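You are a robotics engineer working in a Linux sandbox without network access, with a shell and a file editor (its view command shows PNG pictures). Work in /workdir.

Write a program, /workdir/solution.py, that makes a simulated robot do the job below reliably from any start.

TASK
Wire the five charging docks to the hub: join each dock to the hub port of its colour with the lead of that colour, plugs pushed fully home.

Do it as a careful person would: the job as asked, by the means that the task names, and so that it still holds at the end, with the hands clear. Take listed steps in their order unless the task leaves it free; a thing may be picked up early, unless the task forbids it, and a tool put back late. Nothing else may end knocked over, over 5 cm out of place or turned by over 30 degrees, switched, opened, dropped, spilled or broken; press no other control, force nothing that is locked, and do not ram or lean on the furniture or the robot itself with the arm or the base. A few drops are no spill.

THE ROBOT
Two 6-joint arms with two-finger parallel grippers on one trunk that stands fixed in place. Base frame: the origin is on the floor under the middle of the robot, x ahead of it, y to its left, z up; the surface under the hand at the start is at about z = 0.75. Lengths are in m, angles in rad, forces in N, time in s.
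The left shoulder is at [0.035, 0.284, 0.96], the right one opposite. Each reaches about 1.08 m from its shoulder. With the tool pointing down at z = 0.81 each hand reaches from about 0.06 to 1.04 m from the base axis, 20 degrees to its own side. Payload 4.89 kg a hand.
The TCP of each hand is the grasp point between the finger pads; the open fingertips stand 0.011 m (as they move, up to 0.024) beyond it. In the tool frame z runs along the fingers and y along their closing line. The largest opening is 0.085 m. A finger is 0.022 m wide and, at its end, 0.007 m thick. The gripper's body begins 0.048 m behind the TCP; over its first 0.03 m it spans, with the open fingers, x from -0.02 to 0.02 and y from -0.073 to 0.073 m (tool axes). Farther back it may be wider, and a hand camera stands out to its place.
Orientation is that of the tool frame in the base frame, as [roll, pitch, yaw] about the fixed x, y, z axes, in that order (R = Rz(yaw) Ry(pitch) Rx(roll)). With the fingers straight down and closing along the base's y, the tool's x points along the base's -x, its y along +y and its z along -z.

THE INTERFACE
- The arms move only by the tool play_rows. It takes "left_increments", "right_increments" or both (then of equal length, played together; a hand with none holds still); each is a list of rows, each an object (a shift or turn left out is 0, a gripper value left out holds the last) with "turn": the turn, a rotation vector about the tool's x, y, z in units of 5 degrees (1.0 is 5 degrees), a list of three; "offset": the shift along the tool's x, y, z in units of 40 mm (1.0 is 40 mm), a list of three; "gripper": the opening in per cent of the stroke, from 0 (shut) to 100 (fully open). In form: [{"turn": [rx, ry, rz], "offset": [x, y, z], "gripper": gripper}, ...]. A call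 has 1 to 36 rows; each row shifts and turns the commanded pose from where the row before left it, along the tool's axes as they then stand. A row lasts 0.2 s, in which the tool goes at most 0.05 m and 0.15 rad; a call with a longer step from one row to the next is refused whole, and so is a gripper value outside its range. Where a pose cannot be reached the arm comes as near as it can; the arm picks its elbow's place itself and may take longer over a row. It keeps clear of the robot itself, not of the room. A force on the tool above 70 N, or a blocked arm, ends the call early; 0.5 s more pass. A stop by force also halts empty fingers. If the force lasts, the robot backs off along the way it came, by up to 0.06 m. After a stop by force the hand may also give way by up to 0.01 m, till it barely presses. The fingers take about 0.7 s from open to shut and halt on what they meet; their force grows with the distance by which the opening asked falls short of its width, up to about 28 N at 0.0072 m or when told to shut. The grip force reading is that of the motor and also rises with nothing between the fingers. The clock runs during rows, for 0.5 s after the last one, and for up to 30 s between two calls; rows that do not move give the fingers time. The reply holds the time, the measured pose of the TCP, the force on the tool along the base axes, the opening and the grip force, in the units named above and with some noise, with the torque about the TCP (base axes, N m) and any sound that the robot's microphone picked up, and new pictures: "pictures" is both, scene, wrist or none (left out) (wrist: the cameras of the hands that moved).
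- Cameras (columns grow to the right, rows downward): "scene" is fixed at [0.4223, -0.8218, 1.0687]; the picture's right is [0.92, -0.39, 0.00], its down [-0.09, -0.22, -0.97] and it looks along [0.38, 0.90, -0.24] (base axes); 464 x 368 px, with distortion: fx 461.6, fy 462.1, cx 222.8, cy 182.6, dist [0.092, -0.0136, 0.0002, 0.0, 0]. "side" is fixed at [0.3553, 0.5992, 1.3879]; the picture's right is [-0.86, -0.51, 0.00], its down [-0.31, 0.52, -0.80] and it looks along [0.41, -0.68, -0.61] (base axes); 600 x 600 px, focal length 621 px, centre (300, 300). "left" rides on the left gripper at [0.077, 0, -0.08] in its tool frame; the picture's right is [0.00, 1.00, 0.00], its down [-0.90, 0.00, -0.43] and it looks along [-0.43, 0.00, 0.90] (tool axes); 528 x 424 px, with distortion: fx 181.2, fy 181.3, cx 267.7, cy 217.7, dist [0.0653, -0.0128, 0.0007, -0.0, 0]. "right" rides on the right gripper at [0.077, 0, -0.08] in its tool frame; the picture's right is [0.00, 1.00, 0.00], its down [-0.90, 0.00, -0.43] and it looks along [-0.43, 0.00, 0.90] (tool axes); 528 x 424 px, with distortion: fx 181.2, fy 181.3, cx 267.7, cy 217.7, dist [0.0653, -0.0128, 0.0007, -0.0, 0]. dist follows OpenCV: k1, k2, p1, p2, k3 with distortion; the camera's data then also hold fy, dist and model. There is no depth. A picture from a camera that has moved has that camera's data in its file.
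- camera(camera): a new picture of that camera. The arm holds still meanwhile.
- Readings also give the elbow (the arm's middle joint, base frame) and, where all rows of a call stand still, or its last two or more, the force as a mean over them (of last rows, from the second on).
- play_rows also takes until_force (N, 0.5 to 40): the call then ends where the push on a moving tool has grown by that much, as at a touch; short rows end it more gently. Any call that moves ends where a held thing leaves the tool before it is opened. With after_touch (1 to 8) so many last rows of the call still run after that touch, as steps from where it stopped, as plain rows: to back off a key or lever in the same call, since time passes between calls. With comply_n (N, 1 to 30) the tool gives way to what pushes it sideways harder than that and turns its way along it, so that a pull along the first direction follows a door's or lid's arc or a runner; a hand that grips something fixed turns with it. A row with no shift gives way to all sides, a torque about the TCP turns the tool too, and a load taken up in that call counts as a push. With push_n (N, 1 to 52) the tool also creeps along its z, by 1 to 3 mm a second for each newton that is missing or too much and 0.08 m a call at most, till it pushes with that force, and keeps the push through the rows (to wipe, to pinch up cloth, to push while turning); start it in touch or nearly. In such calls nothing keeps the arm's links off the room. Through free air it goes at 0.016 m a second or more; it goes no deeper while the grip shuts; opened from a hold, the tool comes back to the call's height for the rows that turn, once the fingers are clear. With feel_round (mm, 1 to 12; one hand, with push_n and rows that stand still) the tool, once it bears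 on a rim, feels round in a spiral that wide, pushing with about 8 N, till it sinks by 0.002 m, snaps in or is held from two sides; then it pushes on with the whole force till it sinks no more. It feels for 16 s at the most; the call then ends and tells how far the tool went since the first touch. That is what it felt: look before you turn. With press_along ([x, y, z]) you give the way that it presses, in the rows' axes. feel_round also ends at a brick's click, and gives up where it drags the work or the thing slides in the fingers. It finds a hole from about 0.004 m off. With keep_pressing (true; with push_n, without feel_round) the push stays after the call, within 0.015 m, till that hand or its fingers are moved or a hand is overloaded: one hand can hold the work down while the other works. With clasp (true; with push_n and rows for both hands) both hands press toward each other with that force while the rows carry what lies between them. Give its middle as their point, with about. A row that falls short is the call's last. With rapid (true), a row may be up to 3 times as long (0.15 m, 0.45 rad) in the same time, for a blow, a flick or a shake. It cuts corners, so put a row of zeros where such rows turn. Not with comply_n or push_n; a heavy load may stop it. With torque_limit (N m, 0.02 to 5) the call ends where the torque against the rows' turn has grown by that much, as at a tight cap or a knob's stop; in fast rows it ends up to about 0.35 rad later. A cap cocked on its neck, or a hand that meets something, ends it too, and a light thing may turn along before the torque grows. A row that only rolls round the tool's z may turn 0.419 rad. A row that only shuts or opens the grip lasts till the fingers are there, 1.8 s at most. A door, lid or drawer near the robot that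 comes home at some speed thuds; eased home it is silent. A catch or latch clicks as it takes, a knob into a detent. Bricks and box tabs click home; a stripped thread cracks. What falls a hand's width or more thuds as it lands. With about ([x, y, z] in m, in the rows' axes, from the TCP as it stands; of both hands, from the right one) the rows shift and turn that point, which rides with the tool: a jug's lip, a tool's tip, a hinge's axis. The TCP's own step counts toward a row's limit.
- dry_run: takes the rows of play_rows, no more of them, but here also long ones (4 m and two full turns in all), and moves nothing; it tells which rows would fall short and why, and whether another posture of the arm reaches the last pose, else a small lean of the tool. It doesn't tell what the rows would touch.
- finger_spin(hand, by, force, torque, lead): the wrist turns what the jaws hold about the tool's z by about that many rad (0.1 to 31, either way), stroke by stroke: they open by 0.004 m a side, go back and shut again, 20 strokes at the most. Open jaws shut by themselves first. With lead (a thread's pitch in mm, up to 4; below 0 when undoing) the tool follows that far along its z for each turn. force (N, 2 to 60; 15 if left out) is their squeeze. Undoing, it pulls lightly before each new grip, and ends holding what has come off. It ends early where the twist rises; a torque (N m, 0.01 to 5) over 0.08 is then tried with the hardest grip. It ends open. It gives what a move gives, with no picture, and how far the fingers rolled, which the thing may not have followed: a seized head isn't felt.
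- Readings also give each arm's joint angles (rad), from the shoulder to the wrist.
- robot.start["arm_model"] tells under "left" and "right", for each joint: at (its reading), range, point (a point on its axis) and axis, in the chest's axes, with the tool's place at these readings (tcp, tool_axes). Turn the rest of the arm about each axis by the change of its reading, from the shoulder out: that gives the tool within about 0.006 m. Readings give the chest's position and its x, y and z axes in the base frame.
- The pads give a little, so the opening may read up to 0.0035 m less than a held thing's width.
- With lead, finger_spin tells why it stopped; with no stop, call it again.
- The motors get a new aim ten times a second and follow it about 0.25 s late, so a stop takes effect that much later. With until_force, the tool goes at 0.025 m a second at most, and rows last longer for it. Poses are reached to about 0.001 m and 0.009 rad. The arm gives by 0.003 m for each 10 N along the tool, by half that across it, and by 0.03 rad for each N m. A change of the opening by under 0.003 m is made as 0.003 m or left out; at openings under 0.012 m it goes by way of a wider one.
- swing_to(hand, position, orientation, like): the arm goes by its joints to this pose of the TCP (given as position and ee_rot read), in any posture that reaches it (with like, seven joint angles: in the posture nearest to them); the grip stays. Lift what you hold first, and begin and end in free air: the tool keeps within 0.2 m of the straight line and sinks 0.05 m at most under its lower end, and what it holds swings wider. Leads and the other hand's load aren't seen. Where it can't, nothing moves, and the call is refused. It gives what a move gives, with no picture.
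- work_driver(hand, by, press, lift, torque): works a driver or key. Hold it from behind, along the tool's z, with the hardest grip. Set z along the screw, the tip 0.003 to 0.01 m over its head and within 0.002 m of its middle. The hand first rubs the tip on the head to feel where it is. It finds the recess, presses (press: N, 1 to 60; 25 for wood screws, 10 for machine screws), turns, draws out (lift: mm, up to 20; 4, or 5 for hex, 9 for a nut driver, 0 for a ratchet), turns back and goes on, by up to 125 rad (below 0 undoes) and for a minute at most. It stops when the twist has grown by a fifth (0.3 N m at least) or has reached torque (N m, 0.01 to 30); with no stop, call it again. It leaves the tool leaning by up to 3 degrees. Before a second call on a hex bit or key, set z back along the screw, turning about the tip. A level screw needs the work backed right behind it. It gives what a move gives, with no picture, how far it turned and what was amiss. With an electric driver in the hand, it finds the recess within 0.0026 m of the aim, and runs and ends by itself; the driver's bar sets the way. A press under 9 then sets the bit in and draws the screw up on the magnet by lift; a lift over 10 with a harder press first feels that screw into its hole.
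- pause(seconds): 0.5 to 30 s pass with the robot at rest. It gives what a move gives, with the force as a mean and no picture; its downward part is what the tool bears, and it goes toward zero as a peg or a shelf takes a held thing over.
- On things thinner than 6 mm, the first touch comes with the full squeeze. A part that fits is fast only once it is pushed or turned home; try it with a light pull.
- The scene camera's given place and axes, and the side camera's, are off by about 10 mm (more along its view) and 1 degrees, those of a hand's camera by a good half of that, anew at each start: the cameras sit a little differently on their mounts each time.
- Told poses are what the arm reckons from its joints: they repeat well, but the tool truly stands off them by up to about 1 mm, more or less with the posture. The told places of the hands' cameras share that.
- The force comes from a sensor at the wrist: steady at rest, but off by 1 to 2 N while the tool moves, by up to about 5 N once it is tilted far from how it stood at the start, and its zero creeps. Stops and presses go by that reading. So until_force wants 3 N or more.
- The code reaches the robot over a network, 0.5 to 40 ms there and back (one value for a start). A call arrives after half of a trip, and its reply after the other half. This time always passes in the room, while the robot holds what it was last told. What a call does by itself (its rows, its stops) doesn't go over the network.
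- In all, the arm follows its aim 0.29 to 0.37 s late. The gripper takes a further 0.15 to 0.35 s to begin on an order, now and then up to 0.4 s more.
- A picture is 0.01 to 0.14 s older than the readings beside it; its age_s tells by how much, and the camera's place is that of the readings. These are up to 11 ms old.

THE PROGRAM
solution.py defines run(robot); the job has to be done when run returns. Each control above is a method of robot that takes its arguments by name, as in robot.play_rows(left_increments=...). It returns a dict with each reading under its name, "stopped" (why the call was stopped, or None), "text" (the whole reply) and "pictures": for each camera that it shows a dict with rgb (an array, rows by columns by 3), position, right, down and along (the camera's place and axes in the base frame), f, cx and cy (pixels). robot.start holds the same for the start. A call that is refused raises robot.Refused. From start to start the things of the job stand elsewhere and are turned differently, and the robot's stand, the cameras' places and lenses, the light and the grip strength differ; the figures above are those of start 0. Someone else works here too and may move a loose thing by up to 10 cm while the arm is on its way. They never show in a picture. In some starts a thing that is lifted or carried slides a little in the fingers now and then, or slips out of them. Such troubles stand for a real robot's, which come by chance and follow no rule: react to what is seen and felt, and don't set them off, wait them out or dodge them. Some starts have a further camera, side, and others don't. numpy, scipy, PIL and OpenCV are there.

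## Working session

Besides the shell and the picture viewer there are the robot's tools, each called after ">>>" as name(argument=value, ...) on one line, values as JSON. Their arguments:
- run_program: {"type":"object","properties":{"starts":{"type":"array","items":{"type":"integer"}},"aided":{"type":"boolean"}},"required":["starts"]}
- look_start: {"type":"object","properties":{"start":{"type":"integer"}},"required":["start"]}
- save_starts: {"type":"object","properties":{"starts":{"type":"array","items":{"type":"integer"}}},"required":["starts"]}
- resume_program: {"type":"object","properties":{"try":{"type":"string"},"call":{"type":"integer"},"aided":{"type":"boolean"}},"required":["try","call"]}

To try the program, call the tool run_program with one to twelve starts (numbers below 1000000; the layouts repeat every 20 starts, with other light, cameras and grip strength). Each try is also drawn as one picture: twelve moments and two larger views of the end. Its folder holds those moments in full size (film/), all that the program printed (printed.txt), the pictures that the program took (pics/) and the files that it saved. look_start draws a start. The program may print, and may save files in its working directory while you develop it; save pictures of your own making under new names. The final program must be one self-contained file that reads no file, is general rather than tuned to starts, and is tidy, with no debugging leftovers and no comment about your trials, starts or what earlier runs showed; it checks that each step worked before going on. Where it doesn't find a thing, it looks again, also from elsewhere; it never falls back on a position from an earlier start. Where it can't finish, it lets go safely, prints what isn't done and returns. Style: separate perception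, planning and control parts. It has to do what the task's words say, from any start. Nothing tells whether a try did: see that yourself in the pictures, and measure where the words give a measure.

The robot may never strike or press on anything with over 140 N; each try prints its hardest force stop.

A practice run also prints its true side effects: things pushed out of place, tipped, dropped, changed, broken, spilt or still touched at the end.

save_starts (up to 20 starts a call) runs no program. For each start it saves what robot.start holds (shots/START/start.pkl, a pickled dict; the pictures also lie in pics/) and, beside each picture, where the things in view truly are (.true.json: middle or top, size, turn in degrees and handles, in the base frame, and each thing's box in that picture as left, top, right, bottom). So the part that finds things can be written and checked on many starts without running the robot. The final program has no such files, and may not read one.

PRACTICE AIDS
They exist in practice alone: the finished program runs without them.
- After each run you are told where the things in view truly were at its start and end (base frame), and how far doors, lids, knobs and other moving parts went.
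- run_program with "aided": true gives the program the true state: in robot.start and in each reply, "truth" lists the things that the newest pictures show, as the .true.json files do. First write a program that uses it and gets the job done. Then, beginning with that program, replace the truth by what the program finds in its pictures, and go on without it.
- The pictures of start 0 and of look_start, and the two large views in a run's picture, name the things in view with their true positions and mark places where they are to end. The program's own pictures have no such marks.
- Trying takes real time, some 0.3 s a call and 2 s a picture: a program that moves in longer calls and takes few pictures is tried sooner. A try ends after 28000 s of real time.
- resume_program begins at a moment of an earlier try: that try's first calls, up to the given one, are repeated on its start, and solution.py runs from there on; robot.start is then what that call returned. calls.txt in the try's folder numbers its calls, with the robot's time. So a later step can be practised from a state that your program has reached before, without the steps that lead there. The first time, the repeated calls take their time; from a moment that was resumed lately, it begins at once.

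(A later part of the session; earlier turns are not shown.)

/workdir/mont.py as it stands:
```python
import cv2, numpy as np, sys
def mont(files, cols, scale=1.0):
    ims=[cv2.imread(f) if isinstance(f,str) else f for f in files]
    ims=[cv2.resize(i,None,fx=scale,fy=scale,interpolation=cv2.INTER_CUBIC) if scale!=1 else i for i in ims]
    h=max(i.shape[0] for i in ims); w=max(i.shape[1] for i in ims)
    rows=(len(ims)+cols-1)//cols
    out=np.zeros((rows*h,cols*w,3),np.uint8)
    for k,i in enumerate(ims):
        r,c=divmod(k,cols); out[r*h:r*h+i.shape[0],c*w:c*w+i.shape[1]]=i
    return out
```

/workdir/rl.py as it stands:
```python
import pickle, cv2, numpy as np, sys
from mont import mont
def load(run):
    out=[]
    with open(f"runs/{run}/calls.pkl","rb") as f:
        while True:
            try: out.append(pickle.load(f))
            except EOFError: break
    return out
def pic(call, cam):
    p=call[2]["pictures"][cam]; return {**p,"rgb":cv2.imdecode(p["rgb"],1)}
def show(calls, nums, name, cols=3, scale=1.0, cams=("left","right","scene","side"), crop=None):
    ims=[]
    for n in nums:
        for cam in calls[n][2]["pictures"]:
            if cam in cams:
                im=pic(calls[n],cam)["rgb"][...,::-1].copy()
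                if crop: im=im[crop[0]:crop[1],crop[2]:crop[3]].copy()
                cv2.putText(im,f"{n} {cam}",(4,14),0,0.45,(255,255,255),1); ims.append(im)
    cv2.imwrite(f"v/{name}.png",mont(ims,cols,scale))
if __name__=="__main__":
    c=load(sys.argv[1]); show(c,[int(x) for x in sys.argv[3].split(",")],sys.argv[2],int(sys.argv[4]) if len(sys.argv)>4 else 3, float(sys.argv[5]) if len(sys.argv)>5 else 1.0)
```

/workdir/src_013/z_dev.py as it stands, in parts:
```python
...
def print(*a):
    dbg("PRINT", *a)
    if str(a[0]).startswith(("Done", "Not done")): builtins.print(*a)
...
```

>>> run_program(starts=[7,18,14,6,1,10], aided=true)

```text
start 7: the program ran to its end; ended at 1028 s after 520 calls; force stops 0; side effects: none; picture: runs/015_start7/film.png
truly, at the start (base frame, m): blue charging lead middle [0.647, 0.241, 0.752]; wide blue plug middle [0.757, 0.176, 0.754], turned -104.0 degrees; small blue plug middle [0.773, 0.244, 0.754], turned -104.0 degrees; red charging lead middle [0.667, 0.106, 0.752]; wide red plug middle [0.764, 0.024, 0.754], turned -114.0 degrees; small red plug middle [0.792, 0.088, 0.754], turned -114.0 degrees; orange charging lead middle [0.663, -0.152, 0.753]; wide orange plug middle [0.771, -0.065, 0.754], turned -64.0 degrees; small orange plug middle [0.775, -0.144, 0.754], turned -55.0 degrees; yellow charging lead middle [0.729, -0.231, 0.752]; wide yellow plug middle [0.853, -0.265, 0.754], turned -97.0 degrees; small yellow plug middle [0.847, -0.199, 0.754], turned -84.0 degrees; green charging lead middle [0.699, -0.328, 0.752]; wide green plug middle [0.824, -0.309, 0.754], turned -97.0 degrees; small green plug middle [0.814, -0.378, 0.754], turned -97.0 degrees; docked smartwatch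 middle [0.948, -0.405, 0.814], turned -90.0 degrees
truly, at the end (base frame, m): blue charging lead middle [0.772, -0.046, 0.769]; wide blue plug middle [0.887, -0.135, 0.788], turned -90.0 degrees; small blue plug middle [0.886, 0.045, 0.788], turned -90.0 degrees; red charging lead middle [0.8, 0.064, 0.769]; wide red plug middle [0.887, -0.095, 0.788], turned -91.0 degrees; small red plug middle [0.886, 0.225, 0.788], turned -90.0 degrees; orange charging lead middle [0.778, -0.289, 0.771]; wide orange plug middle [0.887, -0.175, 0.788], turned -90.0 degrees; small orange plug middle [0.886, -0.405, 0.788], turned -91.0 degrees; yellow charging lead middle [0.774, 0.035, 0.768]; wide yellow plug middle [0.887, -0.055, 0.788], turned -91.0 degrees; small yellow plug middle [0.886, 0.135, 0.788], turned -90.0 degrees; green charging lead middle [0.768, -0.269, 0.767]; wide green plug middle [0.887, -0.215, 0.788], turned -90.0 degrees; small green plug middle [0.886, -0.315, 0.788], turned -90.0 degrees; docked smartwatch middle [0.948, -0.405, 0.814], turned -90.0 degrees
Done: all ten plugs are home.

start 18: the program ran to its end; ended at 1213 s after 633 calls; force stops 1, the hardest at 70 N; side effects: none; picture: runs/015_start18/film.png
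truly, at the start (base frame, m): blue charging lead middle [0.678, 0.238, 0.752]; wide blue plug middle [0.794, 0.186, 0.754], turned -98.0 degrees; small blue plug middle [0.802, 0.256, 0.754], turned -98.0 degrees; red charging lead middle [0.674, 0.131, 0.752]; wide red plug middle [0.746, 0.026, 0.754], turned -130.0 degrees; small red plug middle [0.789, 0.081, 0.754], turned -130.0 degrees; orange charging lead middle [0.712, -0.037, 0.752]; wide orange plug middle [0.834, 0.016, 0.754], turned -94.0 degrees; small orange plug middle [0.827, -0.054, 0.754], turned -94.0 degrees; yellow charging lead middle [0.686, -0.191, 0.752]; wide yellow plug middle [0.775, -0.282, 0.754], turned -119.0 degrees; small yellow plug middle [0.809, -0.22, 0.754], turned -119.0 degrees; green charging lead middle [0.663, -0.397, 0.752]; wide green plug middle [0.79, -0.4, 0.754], turned -107.0 degrees; small green plug middle [0.768, -0.466, 0.754], turned -107.0 degrees; docked smartwatch middle [0.948, -0.315, 0.814], turned -90.0 degrees
truly, at the end (base frame, m): blue charging lead middle [0.772, -0.044, 0.769]; wide blue plug middle [0.887, -0.135, 0.788], turned -90.0 degrees; small blue plug middle [0.886, 0.045, 0.788], turned -90.0 degrees; red charging lead middle [0.8, 0.065, 0.768]; wide red plug middle [0.887, -0.095, 0.788], turned -90.0 degrees; small red plug middle [0.886, 0.225, 0.788], turned -89.0 degrees; orange charging lead middle [0.78, -0.299, 0.772]; wide orange plug middle [0.887, -0.175, 0.788], turned -90.0 degrees; small orange plug middle [0.886, -0.405, 0.788], turned -91.0 degrees; yellow charging lead middle [0.773, 0.035, 0.768]; wide yellow plug middle [0.887, -0.055, 0.788], turned -90.0 degrees; small yellow plug middle [0.886, 0.135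, 0.788], turned -89.0 degrees; green charging lead middle [0.769, -0.275, 0.768]; wide green plug middle [0.887, -0.215, 0.788], turned -90.0 degrees; small green plug middle [0.886, -0.315, 0.788], turned -90.0 degrees; docked smartwatch middle [0.948, -0.405, 0.814], turned -90.0 degrees
Done: all ten plugs are home.

start 14: the program ran to its end; ended at 1021 s after 531 calls; force stops 0; side effects: none; picture: runs/015_start14/film.png
truly, at the start (base frame, m): blue charging lead middle [0.606, 0.212, 0.752]; wide blue plug middle [0.727, 0.173, 0.754], turned -92.0 degrees; small blue plug middle [0.728, 0.243, 0.754], turned -92.0 degrees; red charging lead middle [0.704, -0.041, 0.752]; wide red plug middle [0.821, -0.091, 0.754], turned -97.0 degrees; small red plug middle [0.829, -0.021, 0.754], turned -97.0 degrees; orange charging lead middle [0.7, -0.09, 0.753]; wide orange plug middle [0.822, -0.055, 0.754], turned -90.0 degrees; small orange plug middle [0.821, -0.125, 0.754], turned -90.0 degrees; yellow charging lead middle [0.668, -0.248, 0.752]; wide yellow plug middle [0.794, -0.236, 0.754], turned -69.0 degrees; small yellow plug middle [0.768, -0.171, 0.754], turned -69.0 degrees; green charging lead middle [0.642, -0.428, 0.752]; wide green plug middle [0.749, -0.359, 0.754], turned -73.0 degrees; small green plug middle [0.768, -0.427, 0.754], turned -73.0 degrees; docked smartwatch middle [0.948, -0.405, 0.814], turned -90.0 degrees
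truly, at the end (base frame, m): blue charging lead middle [0.772, -0.046, 0.769]; wide blue plug middle [0.887, -0.135, 0.788], turned -90.0 degrees; small blue plug middle [0.886, 0.045, 0.788], turned -90.0 degrees; red charging lead middle [0.8, 0.064, 0.767]; wide red plug middle [0.887, -0.095, 0.788], turned -90.0 degrees; small red plug middle [0.885, 0.225, 0.787], turned -90.0 degrees; orange charging lead middle [0.778, -0.29, 0.771]; wide orange plug middle [0.887, -0.175, 0.788], turned -90.0 degrees; small orange plug middle [0.886, -0.405, 0.788], turned -90.0 degrees; yellow charging lead middle [0.773, 0.037, 0.768]; wide yellow plug middle [0.887, -0.055, 0.788], turned -90.0 degrees; small yellow plug middle [0.886, 0.135, 0.788], turned -90.0 degrees; green charging lead middle [0.768, -0.263, 0.767]; wide green plug middle [0.887, -0.215, 0.788], turned -90.0 degrees; small green plug middle [0.886, -0.315, 0.788], turned -90.0 degrees; docked smartwatch middle [0.948, -0.405, 0.814], turned -90.0 degrees
Done: all ten plugs are home.

start 6: the program ran to its end; ended at 1056 s after 541 calls; force stops 0; side effects: none; picture: runs/015_start6/film.png
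truly, at the start (base frame, m): blue charging lead middle [0.564, 0.236, 0.746]; wide blue plug middle [0.687, 0.209, 0.754], turned -86.0 degrees; small blue plug middle [0.681, 0.279, 0.754], turned -86.0 degrees; red charging lead middle [0.734, 0.143, 0.752]; wide red plug middle [0.857, 0.114, 0.754], turned -87.0 degrees; small red plug middle [0.853, 0.184, 0.754], turned -87.0 degrees; orange charging lead middle [0.714, 0.009, 0.752]; wide orange plug middle [0.838, 0.037, 0.754], turned -93.0 degrees; small orange plug middle [0.833, -0.033, 0.754], turned -93.0 degrees; yellow charging lead middle [0.69, -0.233, 0.752]; wide yellow plug middle [0.817, -0.229, 0.754], turned -72.0 degrees; small yellow plug middle [0.794, -0.163, 0.754], turned -72.0 degrees; green charging lead middle [0.649, -0.418, 0.752]; wide green plug middle [0.721, -0.314, 0.754], turned -51.0 degrees; small green plug middle [0.765, -0.369, 0.754], turned -51.0 degrees; docked smartwatch middle [0.948, 0.275, 0.814], turned -90.0 degrees
truly, at the end (base frame, m): blue charging lead middle [0.772, 0.003, 0.769]; wide blue plug middle [0.887, -0.085, 0.788], turned -90.0 degrees; small blue plug middle [0.886, 0.095, 0.788], turned -90.0 degrees; red charging lead middle [0.8, 0.115, 0.769]; wide red plug middle [0.887, -0.045, 0.789], turned -90.0 degrees; small red plug middle [0.886, 0.275, 0.788], turned -89.0 degrees; orange charging lead middle [0.778, -0.239, 0.771]; wide orange plug middle [0.887, -0.125, 0.788], turned -90.0 degrees; small orange plug middle [0.886, -0.355, 0.788], turned -90.0 degrees; yellow charging lead middle [0.774, 0.09, 0.768]; wide yellow plug middle [0.887, -0.005, 0.788], turned -90.0 degrees; small yellow plug middle [0.886, 0.185, 0.788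], turned -90.0 degrees; green charging lead middle [0.768, -0.216, 0.767]; wide green plug middle [0.887, -0.165, 0.788], turned -90.0 degrees; small green plug middle [0.886, -0.265, 0.788], turned -90.0 degrees; docked smartwatch middle [0.948, -0.355, 0.814], turned -90.0 degrees
Done: all ten plugs are home.

start 1: the program ran to its end; ended at 1223 s after 625 calls; force stops 1, the hardest at 81 N; side effects: none; picture: runs/015_start1/film.png
truly, at the start (base frame, m): blue charging lead middle [0.72, 0.289, 0.752]; wide blue plug middle [0.843, 0.256, 0.754], turned -89.0 degrees; small blue plug middle [0.84, 0.326, 0.754], turned -89.0 degrees; red charging lead middle [0.597, -0.007, 0.751]; wide red plug middle [0.715, -0.053, 0.754], turned -96.0 degrees; small red plug middle [0.721, 0.017, 0.754], turned -96.0 degrees; orange charging lead middle [0.715, -0.081, 0.754]; wide orange plug middle [0.828, -0.028, 0.754], turned -81.0 degrees; small orange plug middle [0.838, -0.097, 0.754], turned -81.0 degrees; yellow charging lead middle [0.638, -0.183, 0.752]; wide yellow plug middle [0.765, -0.174, 0.754], turned -70.0 degrees; small yellow plug middle [0.739, -0.108, 0.754], turned -70.0 degrees; green charging lead middle [0.592, -0.381, 0.751]; wide green plug middle [0.672, -0.282, 0.754], turned -55.0 degrees; small green plug middle [0.711, -0.34, 0.754], turned -55.0 degrees
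truly, at the end (base frame, m): blue charging lead middle [0.772, 0.008, 0.77]; wide blue plug middle [0.887, -0.085, 0.789], turned -90.0 degrees; small blue plug middle [0.886, 0.095, 0.788], turned -90.0 degrees; red charging lead middle [0.8, 0.115, 0.769]; wide red plug middle [0.887, -0.045, 0.788], turned -90.0 degrees; small red plug middle [0.886, 0.275, 0.788], turned -89.0 degrees; orange charging lead middle [0.783, -0.26, 0.765]; wide orange plug middle [0.886, -0.126, 0.788], turned -86.0 degrees; small orange plug middle [0.886, -0.355, 0.788], turned -90.0 degrees; yellow charging lead middle [0.773, 0.091, 0.769]; wide yellow plug middle [0.887, -0.005, 0.788], turned -90.0 degrees; small yellow plug middle [0.886, 0.185, 0.788], turned -90.0 degrees; green charging lead middle [0.768, -0.208, 0.769]; wide green plug middle [0.887, -0.165, 0.788], turned -90.0 degrees; small green plug middle [0.886, -0.265, 0.788], turned -90.0 degrees; docked smartwatch middle [0.948, -0.355, 0.814], turned -90.0 degrees
Done: all ten plugs are home.

start 10: the program ran to its end; ended at 1003 s after 524 calls; force stops 0; side effects: none; picture: runs/015_start10/film.png
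truly, at the start (base frame, m): blue charging lead middle [0.733, 0.117, 0.752]; wide blue plug middle [0.86, 0.127, 0.754], turned -69.0 degrees; small blue plug middle [0.834, 0.192, 0.754], turned -69.0 degrees; red charging lead middle [0.672, 0.006, 0.752]; wide red plug middle [0.782, -0.059, 0.754], turned -104.0 degrees; small red plug middle [0.798, 0.009, 0.754], turned -104.0 degrees; orange charging lead middle [0.681, -0.147, 0.752]; wide orange plug middle [0.807, -0.155, 0.754], turned -110.0 degrees; small orange plug middle [0.783, -0.22, 0.754], turned -110.0 degrees; yellow charging lead middle [0.724, -0.248, 0.752]; wide yellow plug middle [0.827, -0.322, 0.754], turned -110.0 degrees; small yellow plug middle [0.85, -0.256, 0.754], turned -110.0 degrees; green charging lead middle [0.637, -0.41, 0.752]; wide green plug middle [0.764, -0.404, 0.754], turned -103.0 degrees; small green plug middle [0.746, -0.472, 0.754], turned -103.0 degrees; docked smartwatch middle [0.948, -0.455, 0.814], turned -90.0 degrees
truly, at the end (base frame, m): blue charging lead middle [0.772, -0.097, 0.769]; wide blue plug middle [0.887, -0.185, 0.788], turned -90.0 degrees; small blue plug middle [0.886, -0.005, 0.788], turned -90.0 degrees; red charging lead middle [0.8, 0.014, 0.768]; wide red plug middle [0.887, -0.145, 0.788], turned -90.0 degrees; small red plug middle [0.886, 0.175, 0.788], turned -90.0 degrees; orange charging lead middle [0.778, -0.341, 0.771]; wide orange plug middle [0.887, -0.225, 0.788], turned -90.0 degrees; small orange plug middle [0.886, -0.455, 0.788], turned -90.0 degrees; yellow charging lead middle [0.774, -0.012, 0.768]; wide yellow plug middle [0.887, -0.105, 0.788], turned -90.0 degrees; small yellow plug middle [0.886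, 0.085, 0.788], turned -90.0 degrees; green charging lead middle [0.768, -0.319, 0.767]; wide green plug middle [0.887, -0.265, 0.788], turned -90.0 degrees; small green plug middle [0.886, -0.365, 0.788], turned -90.0 degrees; docked smartwatch middle [0.948, -0.455, 0.814], turned -90.0 degrees
Done: all ten plugs are home.
```

```bash
cd /workdir; cat fuzz1.txt | head -60; for s in 18 1; do echo "=== $s"; grep -nE "PRINT|INJECT|STOP|HEARD [^s]" runs/015_start$s/log.txt | cut -c1-190; done
```

```text
=== 18
18:[83 174] INJECTED DROP
19:[83 174] PRINT red lead: the plug slipped out
22:[94 199] STOP stopped in row 3 (right hand): the force on the tool passed its limit at 70 [[-0.6, -0.2, -0.6], [-7.6, 7.5, 12.4]]
24:[98 207] STOP stopped in row 8 (left hand): the force on the tool changed by as much as w [[0.3, 0.3, 0.5], [-2.0, 6.7, 7.8]]
43:[172 323] STOP stopped in row 6 (right hand): the force on the tool changed by as much as  [[-0.3, -0.2, 0.1], [-1.1, -0.1, 0.7]]
44:[172 323] PRINT red lead: the plug does not go into its port
57:[228 424] STOP stopped in row 10 (right hand): the force on the tool changed by as much as [[0.6, -0.1, 0.3], [-1.2, 1.2, 0.5]]
67:[256 491] INJECTED DROP
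68:[256 491] PRINT yellow lead: the plug slipped out
90:[343 655] STOP stopped in row 9 (right hand): the force on the tool changed by as much as  [[0.2, 0.1, -0.8], [-0.2, 0.7, 1.1]]
101:[378 722] STOP stopped in row 10 (right hand): the force on the tool changed by as much as [[0.5, -0.5, -0.3], [-0.5, 0.3, 0.4]]
106:[385 737] INJECTED DROP
107:[385 737] PRINT green lead: the plug slipped out
111:[400 768] STOP stopped in row 10 (right hand): the force on the tool changed by as much as [[0.2, -0.1, -0.8], [-0.7, 0.8, 1.5]]
122:[435 834] STOP stopped in row 9 (right hand): the force on the tool changed by as much as  [[1.5, 0.2, -0.5], [0.1, 0.1, 1.4]]
128:[455 881] STOP stopped in row 9 (right hand): the force on the tool changed by as much as  [[0.5, -0.1, -0.6], [-0.5, 0.3, 1.3]]
148:[528 1023] STOP stopped in row 9 (left hand): the force on the tool changed by as much as w [[0.3, -0.2, 0.7], [-0.5, 0.4, -0.3]]
179:[633 1213] PRINT Done: all ten plugs are home.
=== 1
18:[85 182] INJECTED DROP
19:[85 182] PRINT orange lead: the plug slipped out
44:[177 364] INJECTED DROP
45:[177 364] PRINT red lead: the plug slipped out
58:[229 465] STOP stopped in row 8 (right hand): the force on the tool changed by as much as  [[-0.1, -0.3, 0.1], [-0.7, 0.0, -0.1]]
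86:[319 635] STOP stopped in row 6 (right hand): the force on the tool changed by as much as  [[-0.3, 0.5, -0.2], [0.3, -0.4, 1.4]]
87:[319 635] PRINT yellow lead: the plug does not go into its port
94:[341 682] INJECTED DROP
95:[341 682] PRINT yellow lead: the plug slipped out
96:[346 693] HEARD pop
97:[350 701] STOP stopped in row 6 (right hand): the force on the tool passed its limit at 81 [[-0.5, -0.1, -0.5], [-0.9, 3.8, 8.9]]
128:[465 915] STOP stopped in row 9 (left hand): the force on the tool changed by as much as w [[-0.2, -1.0, 0.5], [0.2, 0.0, 0.4]]
175:[625 1224] PRINT Done: all ten plugs are home.
```

```bash
cd /workdir; sed -n 13,46p runs/015_start18/log.txt | cut -c1-330; echo; sed -n 64,112p runs/015_start1/log.txt | cut -c1-300
```

```text
[71 143] CARRY wide red (754.9 17.5 755.3 | y-40.6 p-3.2 r2.9) right tilt0 open26 -> port (854.4 -110.5 752.8 | y-28.6 p0.0 r0.0)
[73 153]   locate (755.2 17.5 752.6 | y-40.2 p0.0 r0.0) f0.07 T(756 18 754 | y-40 t90 h8) w25.2
[76 159]   locate (755.5 17.8 752.6 | y-40.2 p0.0 r0.0) f0.07 T(756 18 754 | y-40 t90 h8) w25.2
[77 161]   grip 16.3
[83 174]   grip 0.0
[83 174] INJECTED DROP
[83 174] PRINT red lead: the plug slipped out
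[93 195] SURVEY 12 r485 (783 -52 8 y-64 p-3 r2 f0.11) P | o480 (846 15 4 y-4 p-0 r-2 f0.10) (841 -55 4 y-4 p-0 r-3 f0.08) | y480 (786 -288 4 y-30 p-1 r-3 f0.14) (821 -227 4 y-29 p-1 r-4 f0.10) | g470 (848 -436 3 y-35 p0 r0 finf) (820 -497 3 y-34 p0 r0 finf) | b480 (806 184 4 y-8 p-0 r-5 f0.15) (816 254 5 y-8 p-0 r-5 f0.08) X r>o
[93 195] DRAW red left (697.2 101.2 751.4 | y-51.0 p0.0 r0.0) by [-45.  78.] lift 0.035
[94 199] STOP stopped in row 3 (right hand): the force on the tool passed its limit at 70 [[-0.6, -0.2, -0.6], [-7.6, 7.5, 12.4]]
[95 201]   cord -0.0004999999999999935
[98 207] STOP stopped in row 8 (left hand): the force on the tool changed by as much as w [[0.3, 0.3, 0.5], [-2.0, 6.7, 7.8]]
[98 207]   short 2.2
[100 209]   grip 3.0
[113 237] SURVEY 12 r490 (741 28 8 y-64 p-10 r-1 f0.11) P | o485 (846 14 4 y-4 p-1 r-1 f0.10) (841 -55 5 y-4 p-1 r3 f0.08) | y480 (786 -288 4 y-30 p-1 r-4 f0.08) (821 -227 5 y-30 p-1 r-5 f0.09) | g485 (819 -407 3 y-23 p0 r-8 f0.10) (799 -466 4 y26 p-0 r1 f0.09) | b480 (806 184 5 y-9 p-0 r-0 f0.08) (816 253 5 y-8 p-0 r5 f0.11) X 
[113 237] CARRY wide red (741.2 28.3 757.8 | y-64.3 p-10.1 r-0.9) right tilt0 open26 -> port (854.4 -110.5 752.8 | y-28.6 p0.0 r0.0)
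[115 246]   locate (740.8 29.7 757.8 | y-62.7 p-10.1 r0.0) f0.11 T(742 28 754 | y-63 t90 h8) w25.9
[119 253]   locate (740.2 31.0 757.8 | y-63.2 p-10.1 r0.0) f0.19 T(742 28 754 | y-63 t90 h8) w25.9
[120 254]   locate (740.3 31.3 757.8 | y-63.0 p-10.1 r0.0) f0.20 T(742 28 754 | y-63 t90 h8) w25.9
[121 256]   grip 16.3
[123 266]   slid False [-0.1  0.1] (825.1 -95.0 811.2 | y-0.2 p-0.1 r0.2) T(828 -95 809 | y-1 t80 h16)
[131 277]   push False 873.6:13 873.7:16 873.9:23 874.0:26 874.1:33 lat [-4.3  5.7]
[132 278]   slid False [ 1.9 -0.1] (885.4 -95.0 787.5 | y-0.2 p-0.1 r0.2) T(889 -95 785 | y0 t80 h16)
[139 285]   push False 873.7:14 873.8:17 873.9:20 874.0:27 874.1:30 874.2:34 lat [-5.   5.2]
[140 287]   slid False [ 1.7 -0.1] (885.2 -94.5 789.2 | y-0.2 p-0.1 r0.2) T(888 -95 787 | y0 t80 h16)
[148 294]   push False 873.6:14 873.7:17 873.8:21 873.9:26 874.0:30 874.5:35 lat [-4.5  6. ]
[149 296]   slid False [10.7 -0.2] (886.2 -95.1 785.0 | y-0.2 p-0.1 r0.2) T(889 -95 783 | y0 t80 h16)
[158 304]   push False 873.6:14 873.7:17 873.8:20 874.0:26 874.1:29 874.4:35 lat [-3.7  5.6]
[159 306]   slid False [ 2.  -0.1] (885.9 -93.7 787.1 | y-0.2 p-0.1 r0.2) T(889 -94 785 | y0 t80 h16)
[167 313]   push False 873.5:14 873.7:19 873.8:24 873.9:27 874.3:33 lat [-3.9  6.5]
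[172 323] STOP stopped in row 6 (right hand): the force on the tool changed by as much as  [[-0.3, -0.2, 0.1], [-1.1, -0.1, 0.7]]
[172 323] PRINT red lead: the plug does not go into its port
[182 342] SURVEY 12 r485 (855 -114 4 y-44 p4 r-2 f0.09) P | o485 (846 15 4 y-4 p-1 r-1 f0.09) (841 -55 4 y-4 p0 r-4 f0.10) | y480 (786 -288 4 y-30 p-1 r-4 f0.08) (820 -227 4 y-29 p-1 r-6 f0.09) | g485 (818 -407 4 y-23 p0 r-5 f0.10) (798 -466 4 y26 p0 r-1 f0.10) | b470 (806 184 5 y-9 p-0 r-2 f0.13) (816 253 5 y-9 p0 r3 f0.08) X r
[182 342] CARRY wide red (855.3 -113.7 753.8 | y-43.8 p4.3 r-2.2) right tilt0 open26 -> port (854.4 -110.5 752.8 | y-28.6 p0.0 r0.0)

[250 507]   locate (752.4 -104.2 753.9 | y19.2 p-0.0 r0.0) f0.10 T(752 -104 754 | y20 t90 h8) w21.7
[251 508]   grip 13.3
[253 524]   slid False [-0.2 -0.6] (825.6 184.1 813.8 | y-0.2 p-0.2 r0.0) T(825 184 813 | y0 t92 h10)
[263 537] HEARD snap
[267 541]   push True 878.9:2 880.0:5 880.3:8 880.8:11 881.6:13 883.9:10 885.0:10* 885.1:14 885.3:21 885.4:24 885.9:30 lat [4.2 4.9]
[273 550]   seat ('yellow', 'small') -0.4 0.2 f0.10 T(900 185 788 | y0 t91 h9)
[279 562] SURVEY 12 y490 (711 -177 9 y-91 p-9 r-3 f0.15) P | g480 (682 -275 5 y35 p-2 r3 f0.13) (722 -332 5 y36 p-2 r-8 f0.10) | b480 (852 258 4 y6 p-0 r0 finf) (854 326 4 y1 p0 r0 f0.11) X y>r r>b
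[279 562] CARRY wide yellow (710.9 -176.5 758.5 | y-90.6 p-8.7 r-3.2) right tilt10 open26 -> port (839.5 -75.7 753.9 | y-22.4 p0.0 r0.0)
[281 572]   locate (710.9 -174.9 758.5 | y-91.7 p-8.7 r0.0) f0.13 T(711 -176 754 | y269 t90 h8) w25.8
[284 578]   locate (710.7 -173.1 758.5 | y-91.8 p-8.7 r-0.0) f0.23 T(711 -176 754 | y269 t90 h8) w25.8
[285 579]   locate (710.6 -172.7 758.5 | y-91.6 p-8.7 r0.0) f0.23 T(711 -176 754 | y269 t90 h8) w25.8
[286 581]   grip 16.3
[288 592]   slid False [0.1 0.3] (824.9 -5.4 812.8 | y-0.2 p0.0 r0.1) T(828 -5 810 | y0 t81 h15)
[294 601]   push False 869.4:12 869.5:20 869.6:23 lat [-4.1  5. ]
[295 602]   slid False [ 6.8 -0.1] (885.2 -5.3 787.7 | y-0.2 p0.2 r0.0) T(889 -5 785 | y0 t81 h16)
[299 606]   push False 869.6:12 869.8:20 869.8:23 lat [-5.2  5.6]
[300 608]   slid False [ 1.3 -0.3] (885.5 -5.5 789.8 | y-0.2 p0.2 r0.0) T(889 -5 787 | y0 t81 h16)
[304 612]   push False 869.5:12 869.5:16 869.7:24 lat [-6.   6.5]
[305 613]   slid False [ 8.  -0.1] (885.2 -5.2 786.4 | y-0.2 p0.2 r0.0) T(889 -5 784 | y0 t81 h15)
[309 618]   push False 869.4:12 869.5:20 869.6:23 lat [-3.6  5.1]
[310 619]   slid False [ 6.  -0.1] (885.7 -3.2 788.2 | y-0.2 p0.2 r0.0) T(889 -3 786 | y0 t81 h15)
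[314 623]   push False 869.7:12 869.8:17 870.0:23 lat [-5.4  3.9]
[319 635] STOP stopped in row 6 (right hand): the force on the tool changed by as much as  [[-0.3, 0.5, -0.2], [0.3, -0.4, 1.4]]
[319 635] PRINT yellow lead: the plug does not go into its port
[329 654] SURVEY 12 y485 (840 -81 5 y-42 p-2 r0 f0.09) P | g480 (681 -275 6 y36 p-2 r-5 f0.10) (722 -332 5 y36 p-1 r5 f0.10) | b485 (855 256 4 y1 p1 r8 f0.19) (853 326 5 y1 p-0 r-3 f0.11) X y>r r>b
[329 654] CARRY wide yellow (840.1 -81.3 755.1 | y-41.6 p-1.5 r0.1) right tilt10 open26 -> port (839.5 -75.7 753.9 | y-22.4 p0.0 r0.0)
[331 663]   locate (841.0 -81.4 753.9 | y-41.1 p0.0 r0.0) f0.07 T(841 -81 754 | y-41 t90 h8) w25.8
[334 669]   locate (841.2 -81.3 753.9 | y-41.0 p0.0 r0.0) f0.07 T(841 -81 754 | y-41 t90 h8) w25.8
[335 671]   grip 16.3
[341 682]   grip 0.0
[341 682] INJECTED DROP
[341 682] PRINT yellow lead: the plug slipped out
[346 693] HEARD pop
[350 701] STOP stopped in row 6 (right hand): the force on the tool passed its limit at 81 [[-0.5, -0.1, -0.5], [-0.9, 3.8, 8.9]]
[351 704] SURVEY 12 y485 (824 -77 5 y-54 p-2 r-4 f0.10) P | g490 (681 -275 4 y35 p0 r-0 f0.11) (722 -332 4 y36 p-0 r-1 f0.12) | b475 (856 253 4 y-2 p0 r0 finf) (854 326 4 y1 p-0 r-1 f0.13) X y>r r>b
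[351 704] CARRY wide yellow (823.6 -76.5 755.4 | y-53.6 p-2.3 r-4.3) right tilt10 open26 -> port (829.5 -70.7 753.9 | y-22.0 p0.0 r0.0)
[353 714]   locate (824.2 -76.7 753.9 | y-53.3 p0.0 r0.0) f0.07 T(825 -76 754 | y-53 t90 h8) w25.8
[357 720]   locate (824.6 -76.9 753.9 | y-53.0 p0.0 r0.0) f0.07 T(825 -76 754 | y-53 t90 h8) w25.8
[358 722]   grip 16.3
[360 728]   slid False [-0.2  0.1] (824.6 -5.0 813.5 | y-0.2 p-0.0 r0.1) T(824 -5 813 | y0 t90 h9)
[370 741] HEARD snap
[378 748]   push True 872.2:2 872.9:3 874.0:6 874.4:9 875.8:11 876.9:11 877.0:15 879.6:11* 881.1:11 881.2:17 881.2:21 881.3:28 881.4:30 881.5:37 881.6:41 881.7:43 lat [-8.2  7.8]
[384 757]   seat ('yellow', 'wide') -0.7 -0.2 f0.06 T(900 -5 788 | y0 t89 h9)
[390 770] SURVEY 12 g480 (682 -275 6 y35 p-2 r-1 f0.13) (722 -332 6 y36 p-2 r-7 f0.09) | b480 (851 257 4 y2 p-0 r0 finf) (853 326 4 y1 p-0 r-1 f0.11) X y>r y>r r>b
[390 770] CARRY wide green (681.6 -275.3 755.6 | y35.4 p-2.3 r-1.2) right tilt0 open26 -> port (854.4 -200.7 753.9 | y11.7 p-0.0 r0.0)
[392 778]   locate (682.1 -275.1 753.9 | y35.6 p-0.0 r0.0) f0.07 T(683 -275 754 | y35 t90 h8) w25.5
[395 784]   locate (681.8 -274.9 753.9 | y35.3 p-0.0 r0.0) f0.08 T(683 -275 754 | y35 t90 h8) w25.5
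[396 786]   grip 16.3
[398 797]   slid False [-0.3  0.2] (824.8 -165.3 812.6 | y-0.1 p0.1 r0.4) T(825 -165 813 | y0 t90 h9)
```

```bash
cd /workdir; python3 - <<'EOF'
from rl import *
np.set_printoptions(precision=3,suppress=True,linewidth=200)
for run,a,b in (("015_start18",78,99),("015_start1",336,353)):
    c=load(run); print(run)
    for n in range(a,b):
        r=c[n][2]; print(n,[k[:1] for k in c[n][1] if 'incr' in k],c[n][1].get('until_force'),np.array(r["right_position"]),np.array(r["right_ee_rot"]).round(2),r["right_ft_force"],r["right_gripper_width"],np.array(r["right_joint angles"]).round(2),(r["stopped"] or "")[:30])
EOF
python3 rl.py 015_start18 a 88,90,92,93 4 0.7; python3 rl.py 015_start1 b 345,346,347,349 4 0.7
```

```text
015_start18
78 ['r'] 6 [0.744 0.027 0.833] [3.14 0.   2.44] [-1.2, 0.5, -1.1] 0.0163 [0.41 0.92 0.   1.01 1.94 1.57 1.11] 
79 ['r'] 6 [ 0.777 -0.035  0.832] [3.14 0.   2.44] [-0.8, 0.4, -0.5] 0.0163 [0.33 0.92 0.   1.03 1.95 1.57 1.03] 
80 ['r'] 6 [ 0.771 -0.035  0.825] [-2.68  0.    2.44] [-0.5, 0.9, -0.9] 0.0163 [0.39 1.4  0.   0.06 1.04 1.78 1.13] 
81 ['r'] None [ 0.771 -0.035  0.825] [-2.68  0.    2.44] [-0.7, 0.4, -0.7] 0.0403 [0.39 1.4  0.   0.05 1.04 1.78 1.13] 
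82 ['r'] None [ 0.771 -0.047  0.86 ] [2.7  0.   2.44] [-0.4, 1.3, -0.7] 0.0403 [0.24 0.74 0.   1.47 2.57 1.31 0.99] 
83 ['r'] None [ 0.771 -0.047  0.859] [ 2.7  -0.    2.44] [0.0, 0.9, -0.3] 0.0 [0.24 0.74 0.   1.47 2.57 1.31 0.99] 
84 ['r'] None [ 0.764 -0.061  0.859] [ 2.26 -0.    2.44] [0.0, 1.4, 0.6] 0.0 [0.14 0.79 0.   1.72 3.24 1.02 1.05] 
85 ['r'] None [ 0.764 -0.061  0.859] [ 2.26 -0.    2.44] [0.6, 1.3, 0.5] 0.0141 [0.13 0.79 0.   1.72 3.24 1.02 1.05] 
86 ['r'] 6 [ 0.752 -0.075  0.875] [ 2.26 -0.    2.44] [0.9, 1.9, 0.4] 0.0141 [0.11 0.73 0.   1.78 3.23 1.   1.03] 
87 ['r'] 6 [ 0.758 -0.068  0.854] [ 2.26 -0.    2.44] [1.0, 2.1, 0.9] 0.0141 [0.12 0.78 0.   1.74 3.26 1.01 1.04] 
88 ['l', 'r'] None [ 0.754 -0.363  0.801] [2.78 0.37 3.06] [0.1, 1.1, 0.9] 0.0851 [-0.26  0.66  0.    1.84  2.8   1.16 -0.18] 
89 ['l', 'r'] None [ 0.709 -0.238  0.833] [2.77 0.48 3.01] [0.1, 0.5, 0.7] 0.0851 [-0.05  0.58  0.    2.    3.08  1.23  0.07] 
90 ['l', 'r'] None [ 0.773 -0.1    0.903] [2.79 0.29 3.09] [0.0, 0.4, -0.9] 0.0851 [0.16 0.64 0.   1.51 2.5  1.29 0.21] 
91 ['l', 'r'] None [ 0.617 -0.111  0.851] [2.79 0.28 3.1 ] [0.6, 1.2, 0.3] 0.0851 [0.18 0.46 0.   2.02 2.83 1.29 0.23] 
92 ['l', 'r'] None [ 0.527 -0.229  0.78 ] [2.79 0.28 3.1 ] [0.1, 1.0, -0.6] 0.0851 [-0.06  0.44  0.    2.4   3.12  1.22 -0.01] 
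93 ['l', 'r'] None [ 0.61  -0.364  0.76 ] [2.8  0.28 3.09] [-4.4, 8.4, 11.8] 0.0818 [-0.33  0.54  0.    2.22  2.93  1.16 -0.3 ] 
94 ['r'] None [ 0.6   -0.389  0.759] [2.81 0.29 3.1 ] [-7.6, 7.5, 12.4] 0.0818 [-0.38  0.53  0.    2.25  2.93  1.16 -0.36] stopped in row 3 (right hand):
95 ['l'] None [ 0.6   -0.389  0.759] [2.8  0.29 3.1 ] [-5.7, 7.8, 12.0] 0.0818 [-0.39  0.53  0.    2.25  2.93  1.16 -0.36] 
96 ['l'] None [ 0.6   -0.389  0.759] [2.8  0.29 3.1 ] [-5.5, 7.5, 11.8] 0.0818 [-0.39  0.53  0.    2.25  2.93  1.16 -0.36] 
97 ['l'] 6 [ 0.6   -0.389  0.759] [2.8  0.29 3.1 ] [-6.0, 7.5, 11.9] 0.0818 [-0.39  0.53  0.    2.25  2.93  1.16 -0.36] 
98 ['l'] 4 [ 0.6   -0.389  0.762] [2.81 0.29 3.09] [-2.0, 6.7, 7.8] 0.0825 [-0.38  0.52  0.    2.25  2.93  1.16 -0.35] stopped in row 8 (left hand): 
015_start1
336 ['r'] 6 [ 0.826 -0.069  0.834] [3.14 0.18 2.42] [0.0, -0.9, -0.4] 0.0163 [0.31 0.96 0.   0.97 2.02 1.72 1.03] 
337 ['r'] 6 [ 0.82  -0.051  0.834] [-3.14  0.17  2.42] [-0.1, -1.1, 0.2] 0.0163 [0.34 0.97 0.   0.95 2.01 1.72 1.05] 
338 ['r'] 6 [ 0.815 -0.051  0.827] [-2.75  0.18  2.42] [0.4, -0.2, 0.0] 0.0163 [0.39 1.39 0.   0.09 1.18 1.89 1.19] 
339 ['r'] None [ 0.815 -0.051  0.827] [-2.75  0.18  2.42] [0.1, -0.1, 0.1] 0.0403 [0.39 1.39 0.   0.09 1.19 1.89 1.19] 
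340 ['r'] None [ 0.814 -0.063  0.862] [2.64 0.18 2.42] [0.3, -1.0, -0.2] 0.0403 [0.24 0.79 0.   1.44 2.74 1.42 0.95] 
341 ['r'] None [ 0.814 -0.063  0.862] [2.64 0.18 2.42] [0.3, -0.9, -0.4] 0.0 [0.24 0.79 0.   1.44 2.74 1.42 0.95] 
342 ['r'] None [ 0.808 -0.079  0.861] [2.13 0.18 2.41] [0.3, -0.9, -0.6] 0.0 [0.11 0.89 0.   1.64 3.46 1.05 1.01] 
343 ['r'] None [ 0.808 -0.079  0.861] [2.13 0.18 2.41] [0.3, -1.1, -0.9] 0.0141 [0.11 0.89 0.   1.64 3.46 1.05 1.01] 
344 ['r'] 6 [ 0.792 -0.093  0.875] [2.13 0.18 2.41] [1.3, -1.2, -0.5] 0.0141 [0.09 0.83 0.   1.72 3.47 1.03 0.99] 
345 ['r'] 6 [ 0.799 -0.085  0.854] [2.13 0.18 2.41] [1.6, -0.9, -0.6] 0.0141 [0.11 0.88 0.   1.68 3.49 1.04 1.  ] 
346 ['l', 'r'] None [ 0.847 -0.475  0.765] [2.76 0.42 3.13] [-0.3, 6.0, 9.1] 0.0828 [-0.4   0.88  0.    1.5   2.62  1.06 -0.4 ] 
347 ['l', 'r'] None [ 0.791 -0.355  0.793] [2.73 0.54 3.08] [0.0, -0.8, 0.1] 0.0851 [-0.26  0.76  0.    1.8   3.01  1.06 -0.19] 
348 ['l', 'r'] None [ 0.84  -0.214  0.87 ] [ 2.77  0.34 -3.12] [0.2, -1.7, -0.2] 0.0851 [-0.03  0.74  0.    1.44  2.5   1.18 -0.05] 
349 ['l', 'r'] None [ 0.687 -0.236  0.808] [ 2.77  0.34 -3.12] [0.3, -0.3, -0.4] 0.0851 [-0.08  0.58  0.    1.97  2.85  1.17 -0.1 ] 
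350 ['l', 'r'] None [ 0.62  -0.346  0.763] [ 2.81  0.38 -3.08] [-0.9, 3.8, 8.9] 0.0825 [-0.3   0.56  0.    2.22  3.02  1.13 -0.38] stopped in row 6 (right hand):
351 ['l', 'r'] None [ 0.66  -0.481  0.909] [3.14 0.   3.14] [0.2, 0.1, -0.5] 0.0851 [-0.33  0.37  0.    1.75  2.12  1.57 -0.32] 
352 ['l'] None [ 0.66  -0.48   0.909] [3.14 0.   3.14] [-0.4, -0.1, -0.8] 0.0851 [-0.33  0.37  0.    1.75  2.12  1.57 -0.32] 
```

```bash
cd /workdir; cat fuzz1.txt | head -40; python3 - <<'EOF'
from rl import *
import glob,collections,re
c=load("015_start18"); print(c[80][2].keys()); print(c[80][2]["text"][:700]); print('---'); print(c[79][2]["text"][:300])
K=collections.Counter()
for run in sorted(glob.glob("runs/01[1235]_*")):
    for n,x in enumerate(load(run[5:])):
        for l in x[2].get("text","").split("\n"):
            if not re.match(r"(left|right|chest|clock)[_ :]",l): 
                k=re.sub(r"-?[\d.]+","#",l)[:130]; K[k]+=1
                if "short" in l and K[k]<30: print(run,n,l[:200])
for k,v in K.most_common(30): print(v,k)
EOF
```

```text
dict_keys(['stopped', 'text', 'clock', 'left_position', 'left_ee_rot', 'left_ft_force', 'left_moment', 'left_gripper_width', 'left_grip_force', 'left_joint angles', 'left_elbow', 'right_position', 'right_ee_rot', 'right_ft_force', 'right_moment', 'right_gripper_width', 'right_grip_force', 'right_joint angles', 'right_elbow', 'right hand out of reach, approached as far as the arm can', "right joints allow a turn about the tool's z of", 'chest position', 'chest axes', 'truth', 'pictures'])
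clock: 168.8
left_position: [0.549, 0.4783, 0.9299]
left_ee_rot: [3.138, 0.003, 3.141]
left_ft_force: [0.0, 0.0, -0.5]
left_moment: [-0.01, 0.03, 0.03]
left_gripper_width: 0.0851
left_grip_force: 0.0
left_joint angles: [-0.393, 0.101, 0.0, 2.04, 2.145, 1.573, -0.394]
left_elbow: [0.102, 0.4301, 1.3828]
right_position: [0.771, -0.0348, 0.8251]
right_ee_rot: [-2.683, 0.002, 2.444]
right_ft_force: [-0.5, 0.9, -0.9]
right_moment: [-0.16, 0.0, 0.02]
right_gripper_width: 0.0163
right_grip_force: 34.5
right_joint angles: [0.393, 1.395, 0.0, 0.056, 1.037, 1.778, 1.134]
right_elbow: [0.444, -0.2541, 1.0352]
right hand out of reach, approached as far as the arm can: row 4 (row 4: joint 3 at its end (1
---
clock: 167.1
left_position: [0.5487, 0.4781, 0.9302]
left_ee_rot: [3.138, 0.003, 3.141]
left_ft_force: [-0.5, -0.4, -0.6]
left_moment: [0.07, -0.07, 0.01]
left_gripper_width: 0.0851
left_grip_force: 0.0
left_joint angles: [-0.393, 0.099, 0.0, 2.04, 2.145, 1.573, -0.394]
left_elbow: [0.102, 0.4301, 1
816 stops so far: #, the hardest at # N
261 heard: snap
37 stopped in row # (right hand): the force on the tool changed by as much as was asked; the commanded pose now lies on the row's lin
25 stopped in row # (left hand): the force on the tool changed by as much as was asked; the commanded pose now lies on the row's line
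2 stopped in row # (right hand): the force on the tool passed its limit at # N (the readings are from after the stop); the commanded
1 heard: pop
```

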